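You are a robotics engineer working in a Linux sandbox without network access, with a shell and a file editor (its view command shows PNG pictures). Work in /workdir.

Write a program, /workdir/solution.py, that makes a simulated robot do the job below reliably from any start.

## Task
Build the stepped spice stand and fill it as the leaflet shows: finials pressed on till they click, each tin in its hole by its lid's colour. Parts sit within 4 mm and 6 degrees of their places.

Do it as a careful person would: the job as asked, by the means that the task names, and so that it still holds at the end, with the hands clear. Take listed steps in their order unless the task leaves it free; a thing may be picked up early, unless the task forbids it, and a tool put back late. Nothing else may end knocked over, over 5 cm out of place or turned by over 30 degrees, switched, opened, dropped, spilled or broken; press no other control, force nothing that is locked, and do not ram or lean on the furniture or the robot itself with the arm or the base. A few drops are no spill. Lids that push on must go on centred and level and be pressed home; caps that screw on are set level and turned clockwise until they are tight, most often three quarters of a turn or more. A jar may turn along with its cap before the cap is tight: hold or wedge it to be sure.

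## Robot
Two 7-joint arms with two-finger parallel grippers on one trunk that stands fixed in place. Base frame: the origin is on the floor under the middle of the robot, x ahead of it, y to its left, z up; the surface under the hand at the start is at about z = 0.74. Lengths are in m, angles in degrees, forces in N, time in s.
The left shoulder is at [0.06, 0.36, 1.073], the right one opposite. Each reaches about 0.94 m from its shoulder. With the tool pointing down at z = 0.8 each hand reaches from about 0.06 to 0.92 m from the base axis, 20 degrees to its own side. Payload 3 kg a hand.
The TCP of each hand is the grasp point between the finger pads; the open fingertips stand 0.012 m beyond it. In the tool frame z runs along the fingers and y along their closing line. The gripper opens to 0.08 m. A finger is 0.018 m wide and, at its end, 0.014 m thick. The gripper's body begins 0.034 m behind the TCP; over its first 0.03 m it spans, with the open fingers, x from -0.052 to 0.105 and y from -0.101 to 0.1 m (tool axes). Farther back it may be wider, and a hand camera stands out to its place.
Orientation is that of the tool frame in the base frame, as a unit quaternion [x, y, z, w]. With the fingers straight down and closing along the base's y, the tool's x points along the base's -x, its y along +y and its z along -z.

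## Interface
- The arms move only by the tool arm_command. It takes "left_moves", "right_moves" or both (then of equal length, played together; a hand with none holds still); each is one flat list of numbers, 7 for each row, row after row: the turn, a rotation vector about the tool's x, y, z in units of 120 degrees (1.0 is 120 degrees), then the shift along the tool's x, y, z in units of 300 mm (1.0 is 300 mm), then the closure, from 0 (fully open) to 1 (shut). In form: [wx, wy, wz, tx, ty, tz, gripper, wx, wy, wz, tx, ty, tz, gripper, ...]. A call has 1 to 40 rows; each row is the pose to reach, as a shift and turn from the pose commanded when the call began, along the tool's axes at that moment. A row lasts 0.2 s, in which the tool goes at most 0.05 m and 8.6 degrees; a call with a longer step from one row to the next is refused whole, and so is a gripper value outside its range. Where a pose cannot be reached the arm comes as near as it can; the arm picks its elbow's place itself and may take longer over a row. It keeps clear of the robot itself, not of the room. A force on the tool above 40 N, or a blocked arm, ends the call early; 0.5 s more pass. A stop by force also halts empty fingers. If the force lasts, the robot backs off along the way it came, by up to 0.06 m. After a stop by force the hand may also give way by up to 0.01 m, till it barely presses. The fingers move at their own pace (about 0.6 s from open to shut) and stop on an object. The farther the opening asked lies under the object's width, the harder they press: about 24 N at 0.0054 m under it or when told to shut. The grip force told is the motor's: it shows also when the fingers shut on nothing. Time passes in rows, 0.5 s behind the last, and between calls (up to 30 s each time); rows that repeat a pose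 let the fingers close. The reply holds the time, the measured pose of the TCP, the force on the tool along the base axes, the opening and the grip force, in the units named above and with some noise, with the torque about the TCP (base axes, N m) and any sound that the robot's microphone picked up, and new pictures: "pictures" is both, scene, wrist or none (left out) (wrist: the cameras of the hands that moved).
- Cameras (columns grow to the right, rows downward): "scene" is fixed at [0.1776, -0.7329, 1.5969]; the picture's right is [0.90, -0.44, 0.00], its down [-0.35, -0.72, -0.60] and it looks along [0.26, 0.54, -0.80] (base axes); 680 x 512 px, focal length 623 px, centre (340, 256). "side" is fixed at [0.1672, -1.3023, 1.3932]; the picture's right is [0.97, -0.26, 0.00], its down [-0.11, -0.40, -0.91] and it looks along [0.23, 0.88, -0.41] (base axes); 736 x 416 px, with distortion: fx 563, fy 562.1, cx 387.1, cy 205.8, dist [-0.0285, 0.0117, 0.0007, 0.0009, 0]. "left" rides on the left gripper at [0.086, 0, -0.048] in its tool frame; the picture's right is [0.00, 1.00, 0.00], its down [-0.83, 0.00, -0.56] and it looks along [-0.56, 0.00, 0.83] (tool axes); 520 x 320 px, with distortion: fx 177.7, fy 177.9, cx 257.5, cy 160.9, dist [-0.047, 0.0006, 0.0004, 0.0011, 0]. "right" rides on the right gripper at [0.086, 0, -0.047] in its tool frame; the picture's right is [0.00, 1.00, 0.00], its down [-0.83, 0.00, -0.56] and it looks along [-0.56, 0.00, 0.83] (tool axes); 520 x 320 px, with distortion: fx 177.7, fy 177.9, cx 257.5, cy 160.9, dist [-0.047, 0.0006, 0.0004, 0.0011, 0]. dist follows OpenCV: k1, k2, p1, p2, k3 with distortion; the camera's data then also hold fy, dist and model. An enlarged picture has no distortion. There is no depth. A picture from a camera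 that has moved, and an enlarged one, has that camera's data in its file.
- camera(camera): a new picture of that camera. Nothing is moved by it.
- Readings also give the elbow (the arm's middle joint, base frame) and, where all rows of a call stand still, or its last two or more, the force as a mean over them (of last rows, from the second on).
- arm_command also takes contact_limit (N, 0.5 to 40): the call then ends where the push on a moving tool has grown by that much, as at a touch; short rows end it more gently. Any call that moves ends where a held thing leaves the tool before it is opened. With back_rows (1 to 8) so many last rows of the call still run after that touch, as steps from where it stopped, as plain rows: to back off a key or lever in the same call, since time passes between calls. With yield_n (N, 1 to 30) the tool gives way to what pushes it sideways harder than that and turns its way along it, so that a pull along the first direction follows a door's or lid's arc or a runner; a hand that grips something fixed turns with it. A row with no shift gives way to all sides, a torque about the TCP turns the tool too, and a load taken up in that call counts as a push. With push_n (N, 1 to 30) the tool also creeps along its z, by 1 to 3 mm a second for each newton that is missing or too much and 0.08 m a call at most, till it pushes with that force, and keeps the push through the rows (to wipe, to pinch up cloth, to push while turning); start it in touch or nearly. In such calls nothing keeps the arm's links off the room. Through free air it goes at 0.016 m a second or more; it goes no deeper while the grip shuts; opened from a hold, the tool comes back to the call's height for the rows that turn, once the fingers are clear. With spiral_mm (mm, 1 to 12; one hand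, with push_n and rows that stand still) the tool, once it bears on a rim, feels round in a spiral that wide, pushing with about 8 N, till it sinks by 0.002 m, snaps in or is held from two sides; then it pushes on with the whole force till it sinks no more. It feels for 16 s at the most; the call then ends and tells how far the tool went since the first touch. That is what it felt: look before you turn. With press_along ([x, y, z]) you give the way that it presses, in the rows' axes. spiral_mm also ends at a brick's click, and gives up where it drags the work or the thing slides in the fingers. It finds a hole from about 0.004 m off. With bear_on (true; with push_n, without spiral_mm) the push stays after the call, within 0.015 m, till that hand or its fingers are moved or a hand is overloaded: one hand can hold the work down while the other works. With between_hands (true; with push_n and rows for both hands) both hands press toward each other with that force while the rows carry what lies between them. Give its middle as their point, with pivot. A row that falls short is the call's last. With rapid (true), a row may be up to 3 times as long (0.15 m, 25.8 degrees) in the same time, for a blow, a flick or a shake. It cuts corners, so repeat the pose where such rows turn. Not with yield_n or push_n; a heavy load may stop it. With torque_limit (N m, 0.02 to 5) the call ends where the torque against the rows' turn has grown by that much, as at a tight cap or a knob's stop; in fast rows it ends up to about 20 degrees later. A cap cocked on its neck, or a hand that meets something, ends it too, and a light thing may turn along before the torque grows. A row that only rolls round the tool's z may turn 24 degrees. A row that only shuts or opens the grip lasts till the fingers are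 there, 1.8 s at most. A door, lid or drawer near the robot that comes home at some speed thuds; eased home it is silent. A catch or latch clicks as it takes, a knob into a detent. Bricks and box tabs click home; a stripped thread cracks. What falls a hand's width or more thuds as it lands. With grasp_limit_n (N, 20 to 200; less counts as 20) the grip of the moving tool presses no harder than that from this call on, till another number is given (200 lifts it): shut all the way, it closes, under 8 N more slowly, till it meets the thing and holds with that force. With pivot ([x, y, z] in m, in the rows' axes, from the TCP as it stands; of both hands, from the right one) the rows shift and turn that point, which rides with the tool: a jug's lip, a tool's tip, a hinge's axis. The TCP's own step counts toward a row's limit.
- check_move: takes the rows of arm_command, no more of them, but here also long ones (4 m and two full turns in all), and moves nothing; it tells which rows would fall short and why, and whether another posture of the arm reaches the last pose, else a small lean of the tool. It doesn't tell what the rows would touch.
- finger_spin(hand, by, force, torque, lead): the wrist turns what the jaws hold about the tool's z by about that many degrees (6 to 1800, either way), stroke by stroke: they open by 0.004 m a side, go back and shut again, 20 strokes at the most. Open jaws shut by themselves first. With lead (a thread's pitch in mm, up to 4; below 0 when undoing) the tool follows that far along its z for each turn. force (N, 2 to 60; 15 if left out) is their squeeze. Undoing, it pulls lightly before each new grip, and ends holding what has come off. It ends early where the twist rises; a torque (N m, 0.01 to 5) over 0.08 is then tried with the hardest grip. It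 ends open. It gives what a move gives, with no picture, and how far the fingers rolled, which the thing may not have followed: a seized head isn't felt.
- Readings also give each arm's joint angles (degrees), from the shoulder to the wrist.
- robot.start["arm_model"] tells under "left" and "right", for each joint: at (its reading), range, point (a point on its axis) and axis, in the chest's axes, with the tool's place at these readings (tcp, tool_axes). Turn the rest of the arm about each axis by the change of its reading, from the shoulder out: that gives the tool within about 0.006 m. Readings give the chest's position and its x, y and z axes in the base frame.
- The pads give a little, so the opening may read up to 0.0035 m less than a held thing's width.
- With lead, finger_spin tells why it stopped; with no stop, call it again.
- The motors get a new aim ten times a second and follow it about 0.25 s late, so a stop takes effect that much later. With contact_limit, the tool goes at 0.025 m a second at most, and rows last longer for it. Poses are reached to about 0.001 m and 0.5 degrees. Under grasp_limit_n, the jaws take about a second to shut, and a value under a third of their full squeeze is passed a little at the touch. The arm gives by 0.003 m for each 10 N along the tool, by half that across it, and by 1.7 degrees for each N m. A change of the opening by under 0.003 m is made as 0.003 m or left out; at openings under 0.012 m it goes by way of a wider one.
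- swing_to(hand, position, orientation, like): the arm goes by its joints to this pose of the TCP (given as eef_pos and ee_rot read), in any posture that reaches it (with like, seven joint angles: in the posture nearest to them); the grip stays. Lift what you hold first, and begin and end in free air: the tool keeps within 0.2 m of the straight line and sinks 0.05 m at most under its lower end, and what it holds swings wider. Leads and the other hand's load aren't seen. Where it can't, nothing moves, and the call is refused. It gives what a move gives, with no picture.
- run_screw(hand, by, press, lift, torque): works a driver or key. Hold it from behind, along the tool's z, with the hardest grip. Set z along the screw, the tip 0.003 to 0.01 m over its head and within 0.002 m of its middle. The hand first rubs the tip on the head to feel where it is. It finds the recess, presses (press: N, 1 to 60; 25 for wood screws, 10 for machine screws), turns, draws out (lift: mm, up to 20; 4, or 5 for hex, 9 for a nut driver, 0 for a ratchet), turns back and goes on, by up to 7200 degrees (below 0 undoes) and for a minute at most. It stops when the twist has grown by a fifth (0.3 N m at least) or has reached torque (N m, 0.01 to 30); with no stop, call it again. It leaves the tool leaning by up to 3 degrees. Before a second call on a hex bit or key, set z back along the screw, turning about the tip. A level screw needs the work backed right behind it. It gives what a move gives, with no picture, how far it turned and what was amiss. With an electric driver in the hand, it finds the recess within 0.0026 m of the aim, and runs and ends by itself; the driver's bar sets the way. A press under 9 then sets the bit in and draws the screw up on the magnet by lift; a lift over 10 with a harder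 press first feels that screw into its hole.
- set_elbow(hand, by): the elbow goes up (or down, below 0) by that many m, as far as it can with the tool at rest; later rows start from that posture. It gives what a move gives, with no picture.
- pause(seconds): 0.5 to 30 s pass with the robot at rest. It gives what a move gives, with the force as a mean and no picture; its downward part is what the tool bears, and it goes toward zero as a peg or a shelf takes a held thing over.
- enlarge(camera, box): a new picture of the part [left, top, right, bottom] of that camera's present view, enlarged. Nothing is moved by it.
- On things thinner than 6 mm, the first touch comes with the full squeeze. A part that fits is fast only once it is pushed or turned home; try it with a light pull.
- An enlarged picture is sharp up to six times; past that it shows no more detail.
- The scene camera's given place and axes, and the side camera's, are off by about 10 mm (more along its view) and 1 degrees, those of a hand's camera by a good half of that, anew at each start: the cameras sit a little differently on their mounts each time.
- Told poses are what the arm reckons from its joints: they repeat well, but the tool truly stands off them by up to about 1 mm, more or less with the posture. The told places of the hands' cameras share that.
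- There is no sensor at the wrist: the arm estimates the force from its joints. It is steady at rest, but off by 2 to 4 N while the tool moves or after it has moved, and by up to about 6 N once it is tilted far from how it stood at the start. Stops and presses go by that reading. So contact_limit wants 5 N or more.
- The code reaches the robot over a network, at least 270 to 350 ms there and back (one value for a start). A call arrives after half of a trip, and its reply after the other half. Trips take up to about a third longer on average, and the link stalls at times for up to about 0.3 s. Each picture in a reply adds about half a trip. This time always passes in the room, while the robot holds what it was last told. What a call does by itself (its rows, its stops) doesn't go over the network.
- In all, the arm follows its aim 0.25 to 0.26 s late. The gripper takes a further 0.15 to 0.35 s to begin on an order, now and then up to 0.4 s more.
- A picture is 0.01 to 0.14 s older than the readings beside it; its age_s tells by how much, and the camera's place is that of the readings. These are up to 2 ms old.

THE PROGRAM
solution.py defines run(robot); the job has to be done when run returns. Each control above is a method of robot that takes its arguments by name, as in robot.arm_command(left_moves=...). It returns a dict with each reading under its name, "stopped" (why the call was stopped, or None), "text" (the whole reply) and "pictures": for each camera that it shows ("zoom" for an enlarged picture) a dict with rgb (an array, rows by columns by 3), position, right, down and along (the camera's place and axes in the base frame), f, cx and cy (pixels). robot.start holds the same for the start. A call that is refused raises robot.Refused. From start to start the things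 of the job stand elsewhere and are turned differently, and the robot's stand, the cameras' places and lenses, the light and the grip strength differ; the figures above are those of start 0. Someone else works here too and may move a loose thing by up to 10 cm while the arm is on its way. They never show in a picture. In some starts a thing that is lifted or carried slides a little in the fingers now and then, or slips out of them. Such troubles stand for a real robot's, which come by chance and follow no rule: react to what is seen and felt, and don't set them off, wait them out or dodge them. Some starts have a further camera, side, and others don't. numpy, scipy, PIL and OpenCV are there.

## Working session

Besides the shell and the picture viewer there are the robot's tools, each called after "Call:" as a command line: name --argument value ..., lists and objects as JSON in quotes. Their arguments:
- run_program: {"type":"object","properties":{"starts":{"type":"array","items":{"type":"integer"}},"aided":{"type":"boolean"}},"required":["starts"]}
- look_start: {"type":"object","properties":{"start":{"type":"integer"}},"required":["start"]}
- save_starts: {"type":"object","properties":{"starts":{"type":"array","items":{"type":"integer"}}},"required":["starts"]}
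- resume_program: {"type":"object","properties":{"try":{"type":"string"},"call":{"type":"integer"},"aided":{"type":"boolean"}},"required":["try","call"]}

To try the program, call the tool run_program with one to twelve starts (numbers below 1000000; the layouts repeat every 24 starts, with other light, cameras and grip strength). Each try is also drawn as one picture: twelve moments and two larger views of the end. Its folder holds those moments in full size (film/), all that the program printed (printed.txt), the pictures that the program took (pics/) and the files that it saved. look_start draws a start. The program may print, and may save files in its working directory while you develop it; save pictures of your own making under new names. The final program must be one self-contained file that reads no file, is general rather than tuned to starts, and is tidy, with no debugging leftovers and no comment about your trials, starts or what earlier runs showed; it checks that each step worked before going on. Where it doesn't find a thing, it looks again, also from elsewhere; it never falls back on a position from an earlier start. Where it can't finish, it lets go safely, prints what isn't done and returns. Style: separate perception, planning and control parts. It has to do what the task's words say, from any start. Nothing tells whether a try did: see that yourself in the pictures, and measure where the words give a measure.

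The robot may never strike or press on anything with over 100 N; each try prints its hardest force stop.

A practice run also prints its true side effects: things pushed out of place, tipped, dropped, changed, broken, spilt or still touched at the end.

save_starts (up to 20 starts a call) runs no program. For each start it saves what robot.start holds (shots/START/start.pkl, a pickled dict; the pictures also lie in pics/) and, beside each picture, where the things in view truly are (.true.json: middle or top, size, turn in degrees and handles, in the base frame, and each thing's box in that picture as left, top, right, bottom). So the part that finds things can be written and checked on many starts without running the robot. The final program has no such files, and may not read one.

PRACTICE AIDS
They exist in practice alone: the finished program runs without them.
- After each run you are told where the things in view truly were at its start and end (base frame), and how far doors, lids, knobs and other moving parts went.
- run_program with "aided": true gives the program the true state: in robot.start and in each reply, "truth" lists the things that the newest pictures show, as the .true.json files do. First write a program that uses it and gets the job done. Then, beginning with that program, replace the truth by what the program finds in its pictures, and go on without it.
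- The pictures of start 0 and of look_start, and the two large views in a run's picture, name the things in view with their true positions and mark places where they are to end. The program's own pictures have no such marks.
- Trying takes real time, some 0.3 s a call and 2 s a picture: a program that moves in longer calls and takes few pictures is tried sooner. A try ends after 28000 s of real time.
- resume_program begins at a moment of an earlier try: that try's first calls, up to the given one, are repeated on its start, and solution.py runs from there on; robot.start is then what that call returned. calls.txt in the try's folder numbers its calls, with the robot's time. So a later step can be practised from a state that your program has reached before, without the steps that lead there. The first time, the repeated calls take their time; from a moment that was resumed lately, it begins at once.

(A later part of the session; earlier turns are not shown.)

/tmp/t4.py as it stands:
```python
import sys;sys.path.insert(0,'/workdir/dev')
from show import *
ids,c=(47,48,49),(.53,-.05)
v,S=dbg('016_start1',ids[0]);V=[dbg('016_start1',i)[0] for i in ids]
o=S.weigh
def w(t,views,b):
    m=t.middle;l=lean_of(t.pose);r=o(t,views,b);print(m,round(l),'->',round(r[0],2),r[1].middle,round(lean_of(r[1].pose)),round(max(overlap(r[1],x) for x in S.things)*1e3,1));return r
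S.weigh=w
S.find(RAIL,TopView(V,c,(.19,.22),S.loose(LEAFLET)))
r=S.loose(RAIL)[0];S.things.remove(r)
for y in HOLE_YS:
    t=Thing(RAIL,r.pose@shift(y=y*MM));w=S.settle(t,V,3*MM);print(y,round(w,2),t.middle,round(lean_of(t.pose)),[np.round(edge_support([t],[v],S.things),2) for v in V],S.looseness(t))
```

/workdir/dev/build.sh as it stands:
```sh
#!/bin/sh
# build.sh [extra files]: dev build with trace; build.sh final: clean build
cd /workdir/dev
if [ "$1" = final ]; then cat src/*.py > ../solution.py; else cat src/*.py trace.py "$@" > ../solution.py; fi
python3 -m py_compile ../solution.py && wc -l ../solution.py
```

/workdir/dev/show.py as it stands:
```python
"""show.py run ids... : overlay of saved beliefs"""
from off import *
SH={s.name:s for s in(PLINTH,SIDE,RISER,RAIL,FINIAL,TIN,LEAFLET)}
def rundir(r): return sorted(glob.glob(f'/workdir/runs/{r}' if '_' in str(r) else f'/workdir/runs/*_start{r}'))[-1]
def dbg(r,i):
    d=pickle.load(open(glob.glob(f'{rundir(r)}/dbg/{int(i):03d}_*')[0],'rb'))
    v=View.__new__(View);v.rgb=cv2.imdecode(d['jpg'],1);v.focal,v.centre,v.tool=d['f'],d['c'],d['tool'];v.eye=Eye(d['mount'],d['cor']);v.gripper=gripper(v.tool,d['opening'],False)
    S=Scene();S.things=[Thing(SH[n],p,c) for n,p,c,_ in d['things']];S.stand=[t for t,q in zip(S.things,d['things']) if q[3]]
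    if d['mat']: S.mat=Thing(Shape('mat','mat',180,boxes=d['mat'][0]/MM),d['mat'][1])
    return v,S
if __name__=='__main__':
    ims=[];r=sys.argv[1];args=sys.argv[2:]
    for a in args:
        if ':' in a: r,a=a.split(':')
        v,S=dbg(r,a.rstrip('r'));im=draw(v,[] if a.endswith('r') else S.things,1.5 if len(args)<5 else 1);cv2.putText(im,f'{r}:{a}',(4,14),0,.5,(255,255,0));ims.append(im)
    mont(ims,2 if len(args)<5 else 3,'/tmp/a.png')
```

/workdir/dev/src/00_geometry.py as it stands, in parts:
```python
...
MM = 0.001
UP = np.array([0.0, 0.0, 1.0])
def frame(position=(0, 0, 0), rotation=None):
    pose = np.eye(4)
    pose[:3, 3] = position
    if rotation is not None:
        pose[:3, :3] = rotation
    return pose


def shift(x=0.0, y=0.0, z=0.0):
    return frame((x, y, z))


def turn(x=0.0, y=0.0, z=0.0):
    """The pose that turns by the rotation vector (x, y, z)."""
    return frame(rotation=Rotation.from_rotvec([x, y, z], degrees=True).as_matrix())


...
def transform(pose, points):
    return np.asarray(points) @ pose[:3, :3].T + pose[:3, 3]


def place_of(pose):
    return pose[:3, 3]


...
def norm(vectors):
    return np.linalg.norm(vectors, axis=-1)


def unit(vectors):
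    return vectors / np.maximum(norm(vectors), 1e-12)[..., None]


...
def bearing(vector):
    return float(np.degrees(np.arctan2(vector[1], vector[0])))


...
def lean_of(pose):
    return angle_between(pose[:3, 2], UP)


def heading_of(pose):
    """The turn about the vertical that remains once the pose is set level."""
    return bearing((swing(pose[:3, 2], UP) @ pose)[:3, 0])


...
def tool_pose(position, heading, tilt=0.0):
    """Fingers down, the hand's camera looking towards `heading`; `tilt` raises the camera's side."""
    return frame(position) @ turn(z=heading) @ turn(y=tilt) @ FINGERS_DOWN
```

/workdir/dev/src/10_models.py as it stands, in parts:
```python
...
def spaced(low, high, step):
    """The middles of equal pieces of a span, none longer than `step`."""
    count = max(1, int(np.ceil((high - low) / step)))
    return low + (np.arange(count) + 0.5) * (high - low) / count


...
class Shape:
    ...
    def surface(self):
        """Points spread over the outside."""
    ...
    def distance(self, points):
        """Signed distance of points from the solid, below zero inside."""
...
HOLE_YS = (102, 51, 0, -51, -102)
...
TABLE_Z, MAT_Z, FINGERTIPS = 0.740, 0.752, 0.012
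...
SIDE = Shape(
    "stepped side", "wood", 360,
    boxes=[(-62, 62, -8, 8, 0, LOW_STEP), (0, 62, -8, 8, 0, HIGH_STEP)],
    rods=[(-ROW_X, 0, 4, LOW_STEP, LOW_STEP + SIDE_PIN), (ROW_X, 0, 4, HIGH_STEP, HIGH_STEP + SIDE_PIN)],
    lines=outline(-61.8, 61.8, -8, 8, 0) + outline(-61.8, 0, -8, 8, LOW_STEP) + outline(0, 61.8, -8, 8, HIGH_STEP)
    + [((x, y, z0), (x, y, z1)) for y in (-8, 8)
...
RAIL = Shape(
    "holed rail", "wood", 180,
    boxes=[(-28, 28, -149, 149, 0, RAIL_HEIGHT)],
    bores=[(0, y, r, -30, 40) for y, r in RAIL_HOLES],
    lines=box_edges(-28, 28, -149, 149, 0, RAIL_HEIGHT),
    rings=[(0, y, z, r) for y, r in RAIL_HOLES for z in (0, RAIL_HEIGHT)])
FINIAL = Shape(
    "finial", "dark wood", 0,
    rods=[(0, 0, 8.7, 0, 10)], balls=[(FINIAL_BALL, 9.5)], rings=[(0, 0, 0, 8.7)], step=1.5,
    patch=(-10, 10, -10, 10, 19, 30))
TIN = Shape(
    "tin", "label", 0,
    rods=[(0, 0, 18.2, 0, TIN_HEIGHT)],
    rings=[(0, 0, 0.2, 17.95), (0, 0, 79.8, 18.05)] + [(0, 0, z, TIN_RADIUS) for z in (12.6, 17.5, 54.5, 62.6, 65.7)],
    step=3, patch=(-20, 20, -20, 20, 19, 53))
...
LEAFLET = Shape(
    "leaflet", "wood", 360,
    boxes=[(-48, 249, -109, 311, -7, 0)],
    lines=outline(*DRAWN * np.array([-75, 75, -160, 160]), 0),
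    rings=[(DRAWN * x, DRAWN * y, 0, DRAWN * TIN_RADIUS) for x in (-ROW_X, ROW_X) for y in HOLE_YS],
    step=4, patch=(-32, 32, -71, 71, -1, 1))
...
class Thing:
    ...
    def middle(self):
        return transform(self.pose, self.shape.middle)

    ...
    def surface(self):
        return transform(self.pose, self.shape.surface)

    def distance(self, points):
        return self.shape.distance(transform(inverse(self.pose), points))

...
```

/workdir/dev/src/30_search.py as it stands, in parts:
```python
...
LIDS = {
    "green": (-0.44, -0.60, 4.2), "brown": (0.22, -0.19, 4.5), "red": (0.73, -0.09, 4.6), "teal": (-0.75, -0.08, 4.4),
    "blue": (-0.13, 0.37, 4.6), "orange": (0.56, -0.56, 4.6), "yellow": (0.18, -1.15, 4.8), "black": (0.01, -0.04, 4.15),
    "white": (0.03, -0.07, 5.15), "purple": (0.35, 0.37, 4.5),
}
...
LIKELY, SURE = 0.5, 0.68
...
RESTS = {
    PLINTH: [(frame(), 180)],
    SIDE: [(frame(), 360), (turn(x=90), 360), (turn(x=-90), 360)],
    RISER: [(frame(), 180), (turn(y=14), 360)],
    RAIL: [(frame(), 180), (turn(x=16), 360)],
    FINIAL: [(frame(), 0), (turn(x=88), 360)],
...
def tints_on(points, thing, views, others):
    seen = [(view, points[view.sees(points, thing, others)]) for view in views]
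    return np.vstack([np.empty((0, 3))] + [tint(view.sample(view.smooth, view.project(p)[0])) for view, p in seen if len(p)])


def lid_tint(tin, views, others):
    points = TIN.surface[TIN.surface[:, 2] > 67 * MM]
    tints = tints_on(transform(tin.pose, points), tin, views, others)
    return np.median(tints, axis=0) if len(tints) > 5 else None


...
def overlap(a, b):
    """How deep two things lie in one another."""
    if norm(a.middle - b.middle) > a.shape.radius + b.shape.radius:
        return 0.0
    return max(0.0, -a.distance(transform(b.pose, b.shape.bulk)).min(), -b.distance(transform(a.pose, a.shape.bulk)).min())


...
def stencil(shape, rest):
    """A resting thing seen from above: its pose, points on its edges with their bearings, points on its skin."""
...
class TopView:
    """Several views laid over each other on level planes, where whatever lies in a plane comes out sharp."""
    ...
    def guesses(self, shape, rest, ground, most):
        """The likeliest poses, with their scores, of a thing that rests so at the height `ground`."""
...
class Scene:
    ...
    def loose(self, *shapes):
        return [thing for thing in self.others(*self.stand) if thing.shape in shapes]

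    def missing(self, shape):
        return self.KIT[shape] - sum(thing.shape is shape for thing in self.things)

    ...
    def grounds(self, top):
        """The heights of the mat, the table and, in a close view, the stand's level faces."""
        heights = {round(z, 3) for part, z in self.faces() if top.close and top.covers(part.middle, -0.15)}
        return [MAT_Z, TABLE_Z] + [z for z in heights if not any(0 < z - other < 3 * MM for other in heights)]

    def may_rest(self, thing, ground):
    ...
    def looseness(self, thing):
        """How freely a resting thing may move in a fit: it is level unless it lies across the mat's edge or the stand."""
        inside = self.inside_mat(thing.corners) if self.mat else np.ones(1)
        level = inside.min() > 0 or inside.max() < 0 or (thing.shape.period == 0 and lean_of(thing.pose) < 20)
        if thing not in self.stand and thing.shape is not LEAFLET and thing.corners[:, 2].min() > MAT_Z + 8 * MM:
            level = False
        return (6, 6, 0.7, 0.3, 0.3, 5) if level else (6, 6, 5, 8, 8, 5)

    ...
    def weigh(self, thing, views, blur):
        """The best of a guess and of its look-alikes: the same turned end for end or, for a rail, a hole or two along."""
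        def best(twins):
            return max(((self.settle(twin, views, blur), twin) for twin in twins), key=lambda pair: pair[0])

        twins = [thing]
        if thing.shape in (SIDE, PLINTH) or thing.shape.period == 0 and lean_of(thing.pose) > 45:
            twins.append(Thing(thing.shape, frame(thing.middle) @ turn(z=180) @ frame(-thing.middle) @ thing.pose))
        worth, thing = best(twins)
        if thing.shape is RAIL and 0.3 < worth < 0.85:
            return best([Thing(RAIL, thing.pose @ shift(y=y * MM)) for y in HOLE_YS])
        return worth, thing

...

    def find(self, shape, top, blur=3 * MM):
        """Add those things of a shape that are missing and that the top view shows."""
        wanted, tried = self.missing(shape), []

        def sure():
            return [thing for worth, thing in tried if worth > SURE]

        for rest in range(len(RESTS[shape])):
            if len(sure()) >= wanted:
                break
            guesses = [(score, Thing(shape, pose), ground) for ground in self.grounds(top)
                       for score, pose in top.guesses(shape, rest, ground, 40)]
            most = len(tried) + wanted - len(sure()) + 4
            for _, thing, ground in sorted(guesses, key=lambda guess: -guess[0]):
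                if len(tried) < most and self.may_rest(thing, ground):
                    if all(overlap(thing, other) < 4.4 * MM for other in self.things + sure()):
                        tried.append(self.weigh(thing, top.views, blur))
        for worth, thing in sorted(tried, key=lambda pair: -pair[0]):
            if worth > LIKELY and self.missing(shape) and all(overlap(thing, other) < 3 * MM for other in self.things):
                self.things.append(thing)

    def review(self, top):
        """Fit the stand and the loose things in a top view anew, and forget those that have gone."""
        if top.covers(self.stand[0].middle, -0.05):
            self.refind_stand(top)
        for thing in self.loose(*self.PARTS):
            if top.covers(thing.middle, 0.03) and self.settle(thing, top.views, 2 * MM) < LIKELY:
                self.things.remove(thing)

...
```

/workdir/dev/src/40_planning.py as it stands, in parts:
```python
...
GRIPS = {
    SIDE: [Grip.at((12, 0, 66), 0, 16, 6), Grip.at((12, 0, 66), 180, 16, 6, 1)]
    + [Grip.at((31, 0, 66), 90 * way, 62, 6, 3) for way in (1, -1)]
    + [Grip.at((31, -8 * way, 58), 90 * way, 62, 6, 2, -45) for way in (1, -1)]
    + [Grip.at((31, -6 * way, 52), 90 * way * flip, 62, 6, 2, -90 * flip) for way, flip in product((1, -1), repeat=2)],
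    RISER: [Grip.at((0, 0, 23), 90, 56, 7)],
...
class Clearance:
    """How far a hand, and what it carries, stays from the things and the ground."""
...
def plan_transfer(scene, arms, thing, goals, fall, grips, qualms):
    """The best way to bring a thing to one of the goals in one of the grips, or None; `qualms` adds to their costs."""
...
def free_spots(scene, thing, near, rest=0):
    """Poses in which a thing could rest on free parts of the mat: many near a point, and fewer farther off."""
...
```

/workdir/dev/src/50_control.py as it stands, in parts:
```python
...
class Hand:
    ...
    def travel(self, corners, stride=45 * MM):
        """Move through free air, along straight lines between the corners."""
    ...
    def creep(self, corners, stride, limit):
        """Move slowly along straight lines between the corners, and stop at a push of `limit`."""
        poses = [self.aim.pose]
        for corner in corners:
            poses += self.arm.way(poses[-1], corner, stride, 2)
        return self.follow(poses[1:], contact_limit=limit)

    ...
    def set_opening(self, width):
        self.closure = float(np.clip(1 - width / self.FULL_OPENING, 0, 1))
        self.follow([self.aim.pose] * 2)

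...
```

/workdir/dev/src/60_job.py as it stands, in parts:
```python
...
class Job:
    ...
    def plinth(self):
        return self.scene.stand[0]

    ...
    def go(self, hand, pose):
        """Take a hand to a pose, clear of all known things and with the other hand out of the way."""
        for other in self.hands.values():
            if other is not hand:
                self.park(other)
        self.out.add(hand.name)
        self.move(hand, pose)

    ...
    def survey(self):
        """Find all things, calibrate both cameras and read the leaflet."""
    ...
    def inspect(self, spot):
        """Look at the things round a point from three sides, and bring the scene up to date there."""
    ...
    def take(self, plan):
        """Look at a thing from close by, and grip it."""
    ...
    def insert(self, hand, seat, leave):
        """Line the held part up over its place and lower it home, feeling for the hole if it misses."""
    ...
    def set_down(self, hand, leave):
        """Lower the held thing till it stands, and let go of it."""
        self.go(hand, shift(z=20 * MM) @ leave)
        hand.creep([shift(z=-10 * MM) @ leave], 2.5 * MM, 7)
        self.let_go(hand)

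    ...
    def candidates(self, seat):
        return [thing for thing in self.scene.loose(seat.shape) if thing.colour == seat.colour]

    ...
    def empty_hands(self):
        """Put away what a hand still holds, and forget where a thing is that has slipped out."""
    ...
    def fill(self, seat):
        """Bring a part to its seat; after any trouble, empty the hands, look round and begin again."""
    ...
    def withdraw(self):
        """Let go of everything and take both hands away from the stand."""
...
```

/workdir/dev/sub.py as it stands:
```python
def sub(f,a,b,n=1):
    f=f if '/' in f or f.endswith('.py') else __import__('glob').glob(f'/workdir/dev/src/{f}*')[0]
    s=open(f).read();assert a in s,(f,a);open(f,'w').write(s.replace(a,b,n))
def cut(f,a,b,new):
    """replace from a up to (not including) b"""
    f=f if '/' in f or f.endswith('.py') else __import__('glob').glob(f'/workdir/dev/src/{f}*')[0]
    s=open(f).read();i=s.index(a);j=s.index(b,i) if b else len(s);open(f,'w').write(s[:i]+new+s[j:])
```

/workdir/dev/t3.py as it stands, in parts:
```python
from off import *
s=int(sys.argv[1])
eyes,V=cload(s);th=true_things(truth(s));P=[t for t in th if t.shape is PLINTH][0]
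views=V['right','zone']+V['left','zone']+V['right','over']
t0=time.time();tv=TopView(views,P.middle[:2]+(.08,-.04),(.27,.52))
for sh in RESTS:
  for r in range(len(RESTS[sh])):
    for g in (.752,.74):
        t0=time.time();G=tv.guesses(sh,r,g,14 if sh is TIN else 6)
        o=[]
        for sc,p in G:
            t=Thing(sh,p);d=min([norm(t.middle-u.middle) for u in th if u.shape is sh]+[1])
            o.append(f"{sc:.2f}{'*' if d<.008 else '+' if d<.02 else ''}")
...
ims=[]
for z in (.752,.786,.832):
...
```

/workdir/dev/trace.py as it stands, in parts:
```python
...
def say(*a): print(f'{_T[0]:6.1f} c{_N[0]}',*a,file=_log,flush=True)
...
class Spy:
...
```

```bash
cd /workdir/dev; cat > /tmp/ed.py <<'E'
import sys;sys.path.insert(0,'/workdir/dev')
from sub import *
cut('30','        if thing not in self.stand and thing.shape is not LEAFLET','        return (6, 6, 0.7','''        if self.stand and thing.shape in self.PARTS and thing not in self.stand:
            level &= self.stand[0].distance(thing.surface[::5] * (1, 1, 0) + self.stand[0].middle * UP).min() > -2 * MM
''')
E
python3 /tmp/ed.py; ./build.sh; python3 /tmp/t4.py | head -5; cat > e6.py <<'E'


# ---- experiment: lay things in awkward places, then let the job recover ----
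def run(robot):
    j=_J[0]=Job(Spy(robot));S=j.scene
    def lay(thing,pose,tag):
        p=plan_transfer(S,j.arms,thing,pose if isinstance(pose,list) else [pose],0.0,GRIPS[thing.shape],j.qualms)
        say('LAY',tag,p is not None)
        if p:
            try: j.set_down(j.take(p),p.leave)
            except Trouble as e: say('lay failed',e);j.empty_hands()
        return p
    def nudge(thing,way,dist,z):
        """push a thing with the shut fingertips"""
        way=unit(np.array([*way,0.]));c=Clearance(S,thing);a=thing.middle*(1,1,0)+z*UP-way*(thing.shape.high[0]+.022)
        cost,arm,tool=min(((c.cost(arm,t,0),arm,t) for arm in j.arms for t in [tool_pose(a,bearing(way)+k) for k in(0,180)]),key=lambda x:x[0])
        say('NUDGE',thing.name,cost)
        if cost<np.inf:
            h=j.hands[arm.name];h.closure=1.;j.go(h,shift(z=.09)@tool);h.set_opening(0);h.travel([tool],15*MM);h.creep([shift(*way*dist)@tool],3*MM,8);h.travel([shift(z=.1)@h.pose],15*MM);j.inspect(thing.middle)
    try:
        j.survey()
        mode=int(os.getcwd().split('start')[-1].split('_')[0])%4
        P=j.plinth.pose
        if mode in(0,1):
            t=min(S.loose(SIDE),key=lambda t:t.middle[1])
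            lay(t,[frame(place_of(s))@turn(z=0)@frame(-place_of(s))@s for s in free_spots(S,t,t.middle,1+mode)],'side lying')
        for seat in j.seats[:5]: j.fill(seat)
        for k,t in enumerate(S.loose(FINIAL)[:2]):
            lay(t,shift(*(place_of(P)+(.13+.06*k,-.1,0)))@turn(z=45+90*mode+180*k)@stencil(FINIAL,1)[0],'finial lying')
        j.inspect(place_of(P)+(.15,-.1,0))
        for seat in j.seats[5:9]: j.fill(seat)
        for k,seat in enumerate(j.seats[9:12]):
            t=j.candidates(seat)[0]
            if k==0:
                lay(t,P@shift(.075+.05,.04)@turn(z=180*(mode%2))@stencil(TIN,1)[0],'tin by plinth');j.inspect(t.middle);t=j.candidates(seat)[0];nudge(t,(-1,0),.03,MAT_Z+.022)
            if k==1:
                lay(t,P@shift(.2,-.05)@turn(z=180*(mode%2))@stencil(TIN,1)[0],'tin to leaflet');j.inspect(t.middle);t=j.candidates(seat)[0];nudge(t,(1,0),.07,MAT_Z+.022)
            if k==2:
                lay(t,P@shift(.18,0)@turn(z=90+60*mode)@stencil(TIN,1)[0],'tin lying');j.inspect(t.middle)
            j.fill(seat)
        j.withdraw()
    except Exception as e: say(traceback.format_exc());print('EXC',repr(e))
    print('seated',sum(s.thing is not None for s in j.seats),'of 12')
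E
./build.sh e6.py
```

```text
1746 ../solution.py
[ 0.423 -0.047  0.806] 0 -> 0.74 [ 0.423 -0.048  0.807] 0 4.5
[ 0.425 -0.05   0.816] 0 -> 0.74 [ 0.423 -0.048  0.807] 0 4.5
[ 0.545 -0.055  0.816] 0 -> 0.72 [ 0.497 -0.044  0.817] 18 0.1
[ 0.423 -0.092  0.816] 0 -> 0.75 [ 0.423 -0.048  0.807] 0 4.5
[ 0.413 -0.012  0.816] 0 -> 0.46 [ 0.411 -0.011  0.801] 9 5.5
1789 ../solution.py
```

```bash
cd /workdir/dev; cat > /tmp/t5.py <<'E'
import sys;sys.path.insert(0,'/workdir/dev')
from show import *
ids,c=(47,48,49),(.53,-.05)
v,S=dbg('016_start1',ids[0]);V=[dbg('016_start1',i)[0] for i in ids]
o=S.settle
def w(t,views,b):
    m=t.middle;l=lean_of(t.pose);r=o(t,views,b);print(m,round(l),'->',round(r,2),t.middle,round(lean_of(t.pose)),round(heading_of(t.pose)));return r
S.settle=w
top=TopView(V,c,(.19,.22),S.loose(LEAFLET))
for rest in(0,1):
  G=sorted([(s,Thing(RAIL,p),g) for g in S.grounds(top) for s,p in top.guesses(RAIL,rest,g,40)],key=lambda x:-x[0])
  G=[g for g in G if S.may_rest(g[1],g[2]) and all(overlap(g[1],x)<4.4*MM for x in S.things)][:5]
  for g in G: print(rest,round(g[0],2),g[1].middle,round(heading_of(g[1].pose)))
  if rest==0: S.weigh([g for g in G if g[1].middle[0]>.5][0][1],V,3*MM)
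E
python3 /tmp/t5.py
```

```text
0 0.41 [ 0.423 -0.047  0.806] 0
0 0.26 [ 0.425 -0.05   0.816] -2
0 0.22 [ 0.423 -0.097  0.806] 0
0 0.18 [ 0.423 -0.15   0.806] 0
0 0.17 [ 0.548 -0.052  0.811] 80
[ 0.548 -0.052  0.811] 0 -> 0.39 [ 0.547 -0.053  0.812] 7 81
[ 0.447 -0.036  0.818] 7 -> 0.69 [ 0.449 -0.035  0.832] 17 80
[ 0.497 -0.045  0.815] 7 -> 0.72 [ 0.497 -0.044  0.817] 18 80
[ 0.547 -0.053  0.812] 7 -> 0.39 [ 0.548 -0.053  0.812] 9 81
[ 0.597 -0.061  0.809] 7 -> 0.42 [ 0.596 -0.062  0.797] 11 81
[ 0.648 -0.069  0.806] 7 -> 0.33 [ 0.648 -0.069  0.807] 6 81
1 0.2 [ 0.59  -0.062  0.797] 79
1 0.15 [ 0.423 -0.047  0.856] 2
1 0.15 [ 0.423 -0.037  0.856] 2
1 0.11 [ 0.465 -0.04   0.882] 5
1 0.1 [ 0.445 -0.05   0.856] -167
```

```bash
cd /workdir/dev; cat > /tmp/ed.py <<'E'
import sys;sys.path.insert(0,'/workdir/dev')
from sub import *
sub('30','''        if thing.shape is RAIL and 0.3 < worth < 0.85:
            return best([Thing(RAIL, thing.pose @ shift(y=y * MM)) for y in HOLE_YS])
''','''        for _ in range(2):
            if thing.shape is RAIL and 0.3 < worth < 0.85:
                worth, thing = best([Thing(RAIL, thing.pose @ shift(y=y * MM)) for y in HOLE_YS])
''')
cut('30','    def find(self, shape, top','    def review(','''    def has_room(self, thing, *others):
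        return all(overlap(thing, other) < 3.5 * MM for other in (*self.things, *others))

    def find(self, shape, top, blur=3 * MM):
        """Add those things of a shape that are missing and that the top view shows."""
        wanted, tried, sure = self.missing(shape), [], []
        for rest in range(len(RESTS[shape])):
            if len(sure) >= wanted:
                break
            guesses = [(score, Thing(shape, pose), ground) for ground in self.grounds(top)
                       for score, pose in top.guesses(shape, rest, ground, 40)]
            most = len(tried) + wanted - len(sure) + 4
            for _, guess, ground in sorted(guesses, key=lambda guess: -guess[0]):
                if len(tried) < most and self.may_rest(guess, ground):
                    if all(overlap(guess, other) < 4.4 * MM for other in self.things + sure):
                        worth, thing = self.weigh(guess, top.views, blur)
                        tried.append((worth, thing))
                        sure += [thing] * (worth > SURE and self.has_room(thing, *sure))
        for worth, thing in sorted(tried, key=lambda pair: -pair[0]):
            if worth > LIKELY and self.missing(shape) and self.has_room(thing):
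                self.things.append(thing)

''')
sub('30','sure += [thing] * (worth > SURE and self.has_room(thing, *sure))','''if worth > SURE and self.has_room(thing, *sure):
                            sure.append(thing)''')
E
python3 /tmp/ed.py; ./build.sh e6.py; python3 /tmp/t3.py | tail -2
```

```text
1792 ../solution.py
[(array([ 0.544, -0.053,  0.802]), 17.559571901186178, np.float64(0.8927670129355998))] 6.120828628540039
[(array([ 0.484, -0.1  ,  0.832]), 7.567166152737185, np.float64(0.8708040737497045))] 3.7761430740356445
```

Call:
run_program --starts '[0,5,6,19]'

```text
start 0: the program ran to its end; ended at 466 s after 246 calls; force stops 0; side effects: none; picture: runs/017_start0/film.png
truly, at the start (base frame, m): rack plinth middle [0.407, -0.065, 0.769], turned -92.0 degrees; stepped side middle [0.392, -0.265, 0.799], turned -92.0 degrees; stepped side middle [0.391, -0.315, 0.799], turned -92.0 degrees; riser block middle [0.448, -0.472, 0.768], turned -71.0 degrees; holed rail middle [0.54, -0.069, 0.756], turned -92.0 degrees; holed rail middle [0.643, -0.068, 0.756], turned -99.0 degrees; basil tin middle [0.564, 0.144, 0.792], turned -107.0 degrees; caraway tin middle [0.43, 0.214, 0.792], turned -90.0 degrees; chilli tin middle [0.499, 0.225, 0.792], turned -1.0 degrees; fennel tin middle [0.663, 0.122, 0.792], turned -6.0 degrees; juniper tin middle [0.362, 0.216, 0.792], turned -90.0 degrees; mace tin middle [0.496, 0.146, 0.792], turned -73.0 degrees; mustard tin middle [0.651, 0.238, 0.792], turned -158.0 degrees; nigella tin middle [0.33, 0.156, 0.792], turned -135.0 degrees; sesame tin middle [0.566, 0.211, 0.792], turned -73.0 degrees; sumac tin middle [0.388, 0.147, 0.792], turned 82.0 degrees
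truly, at the end (base frame, m): rack plinth middle [0.408, -0.065, 0.769], turned -92.0 degrees; stepped side middle [0.412, 0.071, 0.807], turned -92.0 degrees; stepped side middle [0.404, -0.202, 0.807], turned -92.0 degrees; riser block middle [0.439, -0.065, 0.789], turned -91.0 degrees; holed rail middle [0.377, -0.064, 0.806], turned 88.0 degrees; holed rail middle [0.44, -0.066, 0.841], turned -92.0 degrees; basil tin middle [0.443, 0.035, 0.847], turned -153.0 degrees; caraway tin middle [0.441, -0.014, 0.847], turned -136.0 degrees; chilli tin middle [0.44, -0.065, 0.847], turned -33.0 degrees; fennel tin middle [0.663, 0.122, 0.792], turned -6.0 degrees; juniper tin middle [0.362, 0.216, 0.792], turned -90.0 degrees; mace tin middle [0.496, 0.146, 0.792], turned -73.0 degrees; mustard tin middle [0.651, 0.238, 0.792], turned -158.0 degrees; nigella tin middle [0.33, 0.156, 0.792], turned -135.0 degrees; sesame tin middle [0.566, 0.211, 0.792], turned -73.0 degrees; sumac tin middle [0.388, 0.147, 0.792], turned 82.0 degrees
red tin: the tin has a white lid
seated 12 of 12

start 5: the program ran to its end; ended at 713 s after 352 calls; force stops 0; side effects: none; picture: runs/017_start5/film.png
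truly, at the start (base frame, m): rack plinth middle [0.459, -0.086, 0.769], turned -92.0 degrees; stepped side middle [0.442, -0.285, 0.799], turned -92.0 degrees; stepped side middle [0.441, -0.335, 0.799], turned -92.0 degrees; riser block middle [0.537, -0.458, 0.769], turned 158.0 degrees; holed rail middle [0.591, -0.09, 0.756], turned -92.0 degrees; holed rail middle [0.677, -0.093, 0.756], turned -92.0 degrees; basil tin middle [0.616, 0.122, 0.792], turned -107.0 degrees; caraway tin middle [0.471, 0.287, 0.758], turned 53.0 degrees; chilli tin middle [0.554, 0.291, 0.758], turned 179.0 degrees; fennel tin middle [0.684, 0.12, 0.792], turned -107.0 degrees; juniper tin middle [0.39, 0.202, 0.792], turned 132.0 degrees; mace tin middle [0.542, 0.112, 0.792], turned -133.0 degrees; mustard tin middle [0.684, 0.196, 0.792], turned 55.0 degrees; nigella tin middle [0.372, 0.133, 0.792], turned 160.0 degrees; sesame tin middle [0.618, 0.189, 0.792], turned -73.0 degrees; sumac tin middle [0.461, 0.12, 0.792], turned -12.0 degrees
truly, at the end (base frame, m): rack plinth middle [0.461, -0.088, 0.769], turned -93.0 degrees; stepped side middle [0.455, -0.225, 0.807], turned -92.0 degrees; stepped side middle [0.467, 0.049, 0.807], turned -92.0 degrees; riser block middle [0.492, -0.089, 0.789], turned -92.0 degrees; holed rail middle [0.492, -0.089, 0.841], turned 87.0 degrees; holed rail middle [0.43, -0.087, 0.806], turned -92.0 degrees; basil tin middle [0.496, 0.014, 0.847], turned -140.0 degrees; caraway tin middle [0.799, -0.147, 0.758], turned -177.0 degrees; chilli tin middle [0.492, -0.088, 0.847], turned -55.0 degrees; fennel tin middle [0.684, 0.12, 0.792], turned -107.0 degrees; juniper tin middle [0.39, 0.202, 0.792], turned 132.0 degrees; mace tin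 middle [0.542, 0.112, 0.792], turned -133.0 degrees; mustard tin middle [0.684, 0.196, 0.792], turned 55.0 degrees; nigella tin middle [0.372, 0.133, 0.792], turned 160.0 degrees; sesame tin middle [0.618, 0.189, 0.792], turned -73.0 degrees; sumac tin middle [0.461, 0.12, 0.792], turned -12.0 degrees
seated 11 of 12

start 6: the program ran to its end; ended at 950 s after 477 calls; force stops 0; side effects: none; picture: runs/017_start6/film.png
truly, at the start (base frame, m): rack plinth middle [0.354, -0.156, 0.769], turned -91.0 degrees; stepped side middle [0.34, -0.356, 0.799], turned -91.0 degrees; stepped side middle [0.339, -0.406, 0.799], turned -91.0 degrees; riser block middle [0.524, -0.519, 0.769], turned 5.0 degrees; holed rail middle [0.487, -0.158, 0.756], turned -91.0 degrees; holed rail middle [0.573, -0.16, 0.756], turned -91.0 degrees; basil tin middle [0.509, 0.054, 0.792], turned -106.0 degrees; caraway tin middle [0.369, 0.144, 0.792], turned 152.0 degrees; chilli tin middle [0.432, 0.151, 0.792], turned -81.0 degrees; fennel tin middle [0.583, 0.09, 0.792], turned 170.0 degrees; juniper tin middle [0.271, 0.155, 0.792], turned 110.0 degrees; mace tin middle [0.441, 0.056, 0.792], turned -72.0 degrees; mustard tin middle [0.615, 0.207, 0.758], turned 1.0 degrees; nigella tin middle [0.305, 0.058, 0.792], turned -89.0 degrees; sesame tin middle [0.538, 0.152, 0.792], turned -26.0 degrees; sumac tin middle [0.382, 0.059, 0.792], turned 107.0 degrees
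truly, at the end (base frame, m): rack plinth middle [0.354, -0.156, 0.769], turned -91.0 degrees; stepped side middle [0.352, -0.293, 0.807], turned -91.0 degrees; stepped side middle [0.356, -0.019, 0.807], turned -91.0 degrees; riser block middle [0.384, -0.156, 0.789], turned 89.0 degrees; holed rail middle [0.385, -0.157, 0.841], turned 89.0 degrees; holed rail middle [0.323, -0.155, 0.806], turned -91.0 degrees; basil tin middle [0.386, -0.055, 0.847], turned -151.0 degrees; caraway tin middle [0.385, -0.107, 0.847], turned 124.0 degrees; chilli tin middle [0.385, -0.158, 0.847], turned -113.0 degrees; fennel tin middle [0.583, 0.09, 0.792], turned 170.0 degrees; juniper tin middle [0.271, 0.155, 0.792], turned 110.0 degrees; mace tin middle [0.441, 0.056, 0.792], turned -72.0 degrees; mustard tin middle [0.615, 0.207, 0.758], turned 1.0 degrees; nigella tin middle [0.305, 0.058, 0.792], turned -89.0 degrees; sesame tin middle [0.538, 0.152, 0.792], turned -26.0 degrees; sumac tin middle [0.382, 0.059, 0.792], turned 107.0 degrees
front right finial: no way to bring the front right finial to its place
front right finial: no way to bring the front right finial to its place
front right finial: no way to bring the front right finial to its place
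front right finial: no way to bring the front right finial to its place
front right finial: the finial isn't where it was
front right finial: no way to bring the front right finial to its place
front right finial: no way to bring the front right finial to its place
front right finial: no way to bring the front right finial to its place
seated 11 of 12

start 19: the program ran to its end; ended at 632 s after 323 calls; force stops 0; side effects: none; picture: runs/017_start19/film.png
truly, at the start (base frame, m): rack plinth middle [0.458, -0.024, 0.769], turned -90.0 degrees; stepped side middle [0.448, -0.224, 0.799], turned -90.0 degrees; stepped side middle [0.448, -0.274, 0.799], turned -90.0 degrees; riser block middle [0.533, -0.354, 0.769], turned 0.0 degrees; holed rail middle [0.591, -0.024, 0.756], turned -90.0 degrees; holed rail middle [0.677, -0.024, 0.756], turned -90.0 degrees; basil tin middle [0.609, 0.189, 0.792], turned -105.0 degrees; caraway tin middle [0.473, 0.256, 0.792], turned -88.0 degrees; chilli tin middle [0.541, 0.256, 0.792], turned -71.0 degrees; fennel tin middle [0.692, 0.174, 0.792], turned 15.0 degrees; juniper tin middle [0.384, 0.272, 0.792], turned 31.0 degrees; mace tin middle [0.541, 0.189, 0.792], turned -71.0 degrees; mustard tin middle [0.699, 0.278, 0.792], turned 55.0 degrees; nigella tin middle [0.377, 0.184, 0.792], turned 16.0 degrees; sesame tin middle [0.635, 0.364, 0.758], turned 2.0 degrees; sumac tin middle [0.473, 0.189, 0.792], turned -105.0 degrees
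truly, at the end (base frame, m): rack plinth middle [0.459, -0.025, 0.769], turned -90.0 degrees; stepped side middle [0.46, 0.112, 0.807], turned -90.0 degrees; stepped side middle [0.459, -0.163, 0.807], turned -90.0 degrees; riser block middle [0.49, -0.026, 0.789], turned 89.0 degrees; holed rail middle [0.429, -0.025, 0.806], turned 90.0 degrees; holed rail middle [0.491, -0.026, 0.841], turned -90.0 degrees; basil tin middle [0.491, 0.077, 0.847], turned -135.0 degrees; caraway tin middle [0.77, -0.079, 0.758], turned -2.0 degrees; chilli tin middle [0.492, -0.025, 0.847], turned -101.0 degrees; fennel tin middle [0.692, 0.174, 0.792], turned 15.0 degrees; juniper tin middle [0.384, 0.272, 0.792], turned 31.0 degrees; mace tin middle [0.541, 0.189, 0.792], turned -71.0 degrees; mustard tin middle [0.699, 0.278, 0.792], turned 55.0 degrees; nigella tin middle [0.377, 0.184, 0.792], turned 16.0 degrees; sesame tin middle [0.635, 0.364, 0.758], turned 2.0 degrees; sumac tin middle [0.473, 0.189, 0.792], turned -105.0 degrees
seated 11 of 12
```

```bash
cd /workdir; for s in 0 5 6 19; do echo "== $s"; W=150 dev/tr $s | grep -E "LAY|lay|NUDGE|ROLLED|TROUBLE|INSPECT|TAKE.*lean [4-9][0-9]" | sed -E 's/^ *[0-9.]+ //' | awk '/INSPECT.*gone \[\] new \[\] missing \{.tin/{if(n++>1)next} {print}' | head -$([ $s = 6 ] && echo 22 || echo 26); done
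```

```text
== 0
c38 LAY side lying False
c112 LAY finial lying False
c112 LAY finial lying False
c118 INSPECT [0.56 -0.17] gone [] new [] missing {} #52
c176 LAY tin by plinth False
c183 INSPECT [0.56 0.14] gone [] new [] missing {} #73
c183 NUDGE green tin inf
c195 LAY tin to leaflet False
c201 INSPECT [0.43 0.21] gone [] new [] missing {} #80
c201 NUDGE brown tin inf
c213 LAY tin lying True
c217 TROUBLE take the tin has a white lid
c217 lay failed the tin has a white lid
c225 INSPECT [0.5 0.23] gone [] new [] missing {} #88
c227 TROUBLE take the tin has a white lid
c233 INSPECT [0.57 0.21] gone [] new [] missing {} #92
== 5
c38 LAY side lying False
c117 LAY finial lying False
c117 LAY finial lying False
c123 INSPECT [0.61 -0.18] gone [] new [] missing {} #52
c194 LAY tin by plinth False
c201 INSPECT [0.62 0.12] gone [] new [] missing {} #75
c201 NUDGE green tin inf
c213 LAY tin to leaflet True
c213 TAKE brown tin left 6.1 [6.5 0. 40.] at [470.77 289.29 758.68] lean 90 -91 -92
c229 INSPECT [0.66 -0.14] gone [] new [] missing {} #83
c229 NUDGE brown tin 0.7621034500169623
c243 INSPECT [0.66 -0.14] gone ['brown tin'] new [] missing {'tin': 1} #86
c249 INSPECT [0.46 -0.09] gone [] new [] missing {'tin': 1} #89
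c255 INSPECT [0.43 -0.07] gone [] new [] missing {'tin': 1} #92
c316 LAY tin lying True
c316 TAKE red tin left 3.8 [6.5 0. 40.] at [553.63 293.02 758.62] lean 90 -91 -122
c330 TAKE red tin left 4.1 [0. 0. 65.] at [638.89 -88.7 770.22] lean 90 58 -107
== 6
c115 LAY finial lying False
c115 LAY finial lying False
c121 INSPECT [0.5 -0.26] gone [] new [] missing {} #52
c163 TROUBLE bring no way to bring the front right finial to its place
c169 INSPECT [0.35 -0.16] gone [] new [] missing {} #64
c193 TROUBLE bring no way to bring the front right finial to its place
c199 INSPECT [0.35 -0.16] gone [] new [] missing {} #71
c223 TROUBLE bring no way to bring the front right finial to its place
c229 INSPECT [0.35 -0.16] gone [] new [] missing {} #78
c253 TROUBLE bring no way to bring the front right finial to its place
c259 INSPECT [0.35 -0.16] gone [] new [] missing {} #85
c261 TROUBLE take the finial isn't where it was
c267 INSPECT [0.51 -0.33] gone [] new [('finial', [567.0, -257.0, 764.0], 0)] missing {} #89
c291 TROUBLE bring no way to bring the front right finial to its place
c297 INSPECT [0.35 -0.16] gone [] new [] missing {} #96
c321 TROUBLE bring no way to bring the front right finial to its place
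c327 INSPECT [0.35 -0.16] gone [] new [] missing {} #103
c351 TROUBLE bring no way to bring the front right finial to its place
c378 LAY tin by plinth False
c384 INSPECT [0.51 0.05] gone [] new [] missing {} #118
c384 NUDGE green tin inf
c396 LAY tin to leaflet True
== 19
c114 LAY finial lying False
c114 LAY finial lying False
c120 INSPECT [0.61 -0.12] gone [] new [] missing {'tin': 1} #52
c182 LAY tin by plinth False
c189 INSPECT [0.61 0.19] gone [] new [('white tin', [635.0, 364.0, 758.0], 90)] missing {} #73
c189 NUDGE green tin inf
c201 LAY tin to leaflet True
c216 INSPECT [0.66 -0.08] gone [] new [] missing {} #81
c216 NUDGE brown tin 0.5575550325504429
c230 INSPECT [0.66 -0.08] gone ['brown tin'] new [] missing {'tin': 1} #84
c236 INSPECT [0.46 -0.03] gone [] new [] missing {'tin': 1} #87
c304 LAY tin lying False
```

```bash
cd /workdir/dev; cat > /tmp/t6.py <<'E'
import sys;sys.path.insert(0,'/workdir/dev')
from show import *
import collections,multiprocessing as mp
def ring(zs): return np.array([(18.2*np.cos(t),18.2*np.sin(t),z) for z in zs for t in spaced(0,2*np.pi,.26)])*MM
TOP=TIN.surface[TIN.surface[:,2]>79*MM];SIDEP=ring((58.5,70,75));LAB=ring((25,33,41,49))
def one(r):
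    out=[]
    for f in sorted(glob.glob(r+'/dbg/*')):
        k=f.split('_')[-1][:-4]
        if k not in('take','sight','seated'): continue
        v,S=dbg(r.split('/')[-1],f.split('/')[-1][:3])
        c=[t for t in S.things if t.shape is TIN and norm((transform(t.pose,(0,0,.065))-place_of(v.tool))[:2])<.01]
        if not c: continue
        t=c[0];T=[tints_on(transform(t.pose,p),t,[v],S.things) for p in(TOP,SIDEP,LAB)]
        if k=='take': out.append((t.colour,r[-11:],f[-12:-9],[len(x) for x in T],[np.median(x,axis=0) if len(x) else np.full(3,np.nan) for x in T],lid_tint(t,[v],S.things)))
    return out
R=sum(mp.Pool(2).map(one,sorted(glob.glob('/workdir/runs/01[56]_*'))),[]);pickle.dump(R,open('/tmp/R.pkl','wb'))
np.set_printoptions(precision=2)
print(np.min([r[3] for r in R],axis=0),np.median([r[3] for r in R],axis=0))
for c in LIDS:
    A=np.array([r[4] for r in R if r[0]==c]);d=A[:,1]-A[:,2]
    print(f'{c:7}',len(A),'top',A[:,0].mean(0),A[:,0].std(0),'side',A[:,1].mean(0),A[:,1].std(0),'side-label',d.mean(0),d.std(0))
E
python3 /tmp/t6.py; python3 show.py 0 87r 5:86 5:87 19:85
```

```text
[ 0 36 47] [52. 36. 48.]
green   19 top [-0.4  -0.61  4.11] [0.06 0.09 0.15] side [-0.5  -0.73  4.  ] [0.07 0.05 0.17] side-label [-0.56 -0.58 -0.76] [0.04 0.06 0.05]
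brown   21 top [nan nan nan] [nan nan nan] side [ 0.35 -0.38  3.89] [0.05 0.05 0.17] side-label [ 0.26 -0.17 -0.6 ] [0.03 0.05 0.2 ]
red     29 top [nan nan nan] [nan nan nan] side [ 1.06 -0.2   4.07] [0.09 0.05 0.21] side-label [ 0.96 -0.   -0.57] [0.09 0.03 0.18]
teal    29 top [-0.66 -0.09  4.34] [0.08 0.03 0.1 ] side [-0.77 -0.1   4.18] [0.1  0.06 0.18] side-label [-0.85  0.07 -0.52] [0.08 0.01 0.1 ]
blue    20 top [nan nan nan] [nan nan nan] side [-0.23  0.53  4.2 ] [0.08 0.1  0.16] side-label [-0.31  0.71 -0.55] [0.04 0.05 0.18]
orange  19 top [ 0.59 -0.58  4.53] [0.05 0.12 0.13] side [ 0.63 -0.85  4.36] [0.04 0.07 0.16] side-label [ 0.57 -0.68 -0.34] [0.02 0.09 0.03]
yellow  26 top [nan nan nan] [nan nan nan] side [ 0.23 -1.2   4.52] [0.04 0.08 0.16] side-label [ 0.14 -0.99 -0.25] [0.01 0.09 0.09]
black   19 top [ 0.03 -0.04  4.07] [0.05 0.05 0.36] side [ 0.06 -0.13  3.55] [0.04 0.03 0.13] side-label [-0.04  0.09 -1.12] [0.01 0.01 0.1 ]
white   20 top [nan nan nan] [nan nan nan] side [ 0.06 -0.13  4.89] [0.03 0.04 0.12] side-label [-0.04  0.08  0.09] [0.   0.01 0.06]
purple  22 top [nan nan nan] [nan nan nan] side [0.51 0.46 4.  ] [0.04 0.06 0.15] side-label [ 0.42  0.67 -0.58] [0.03 0.04 0.17]
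```

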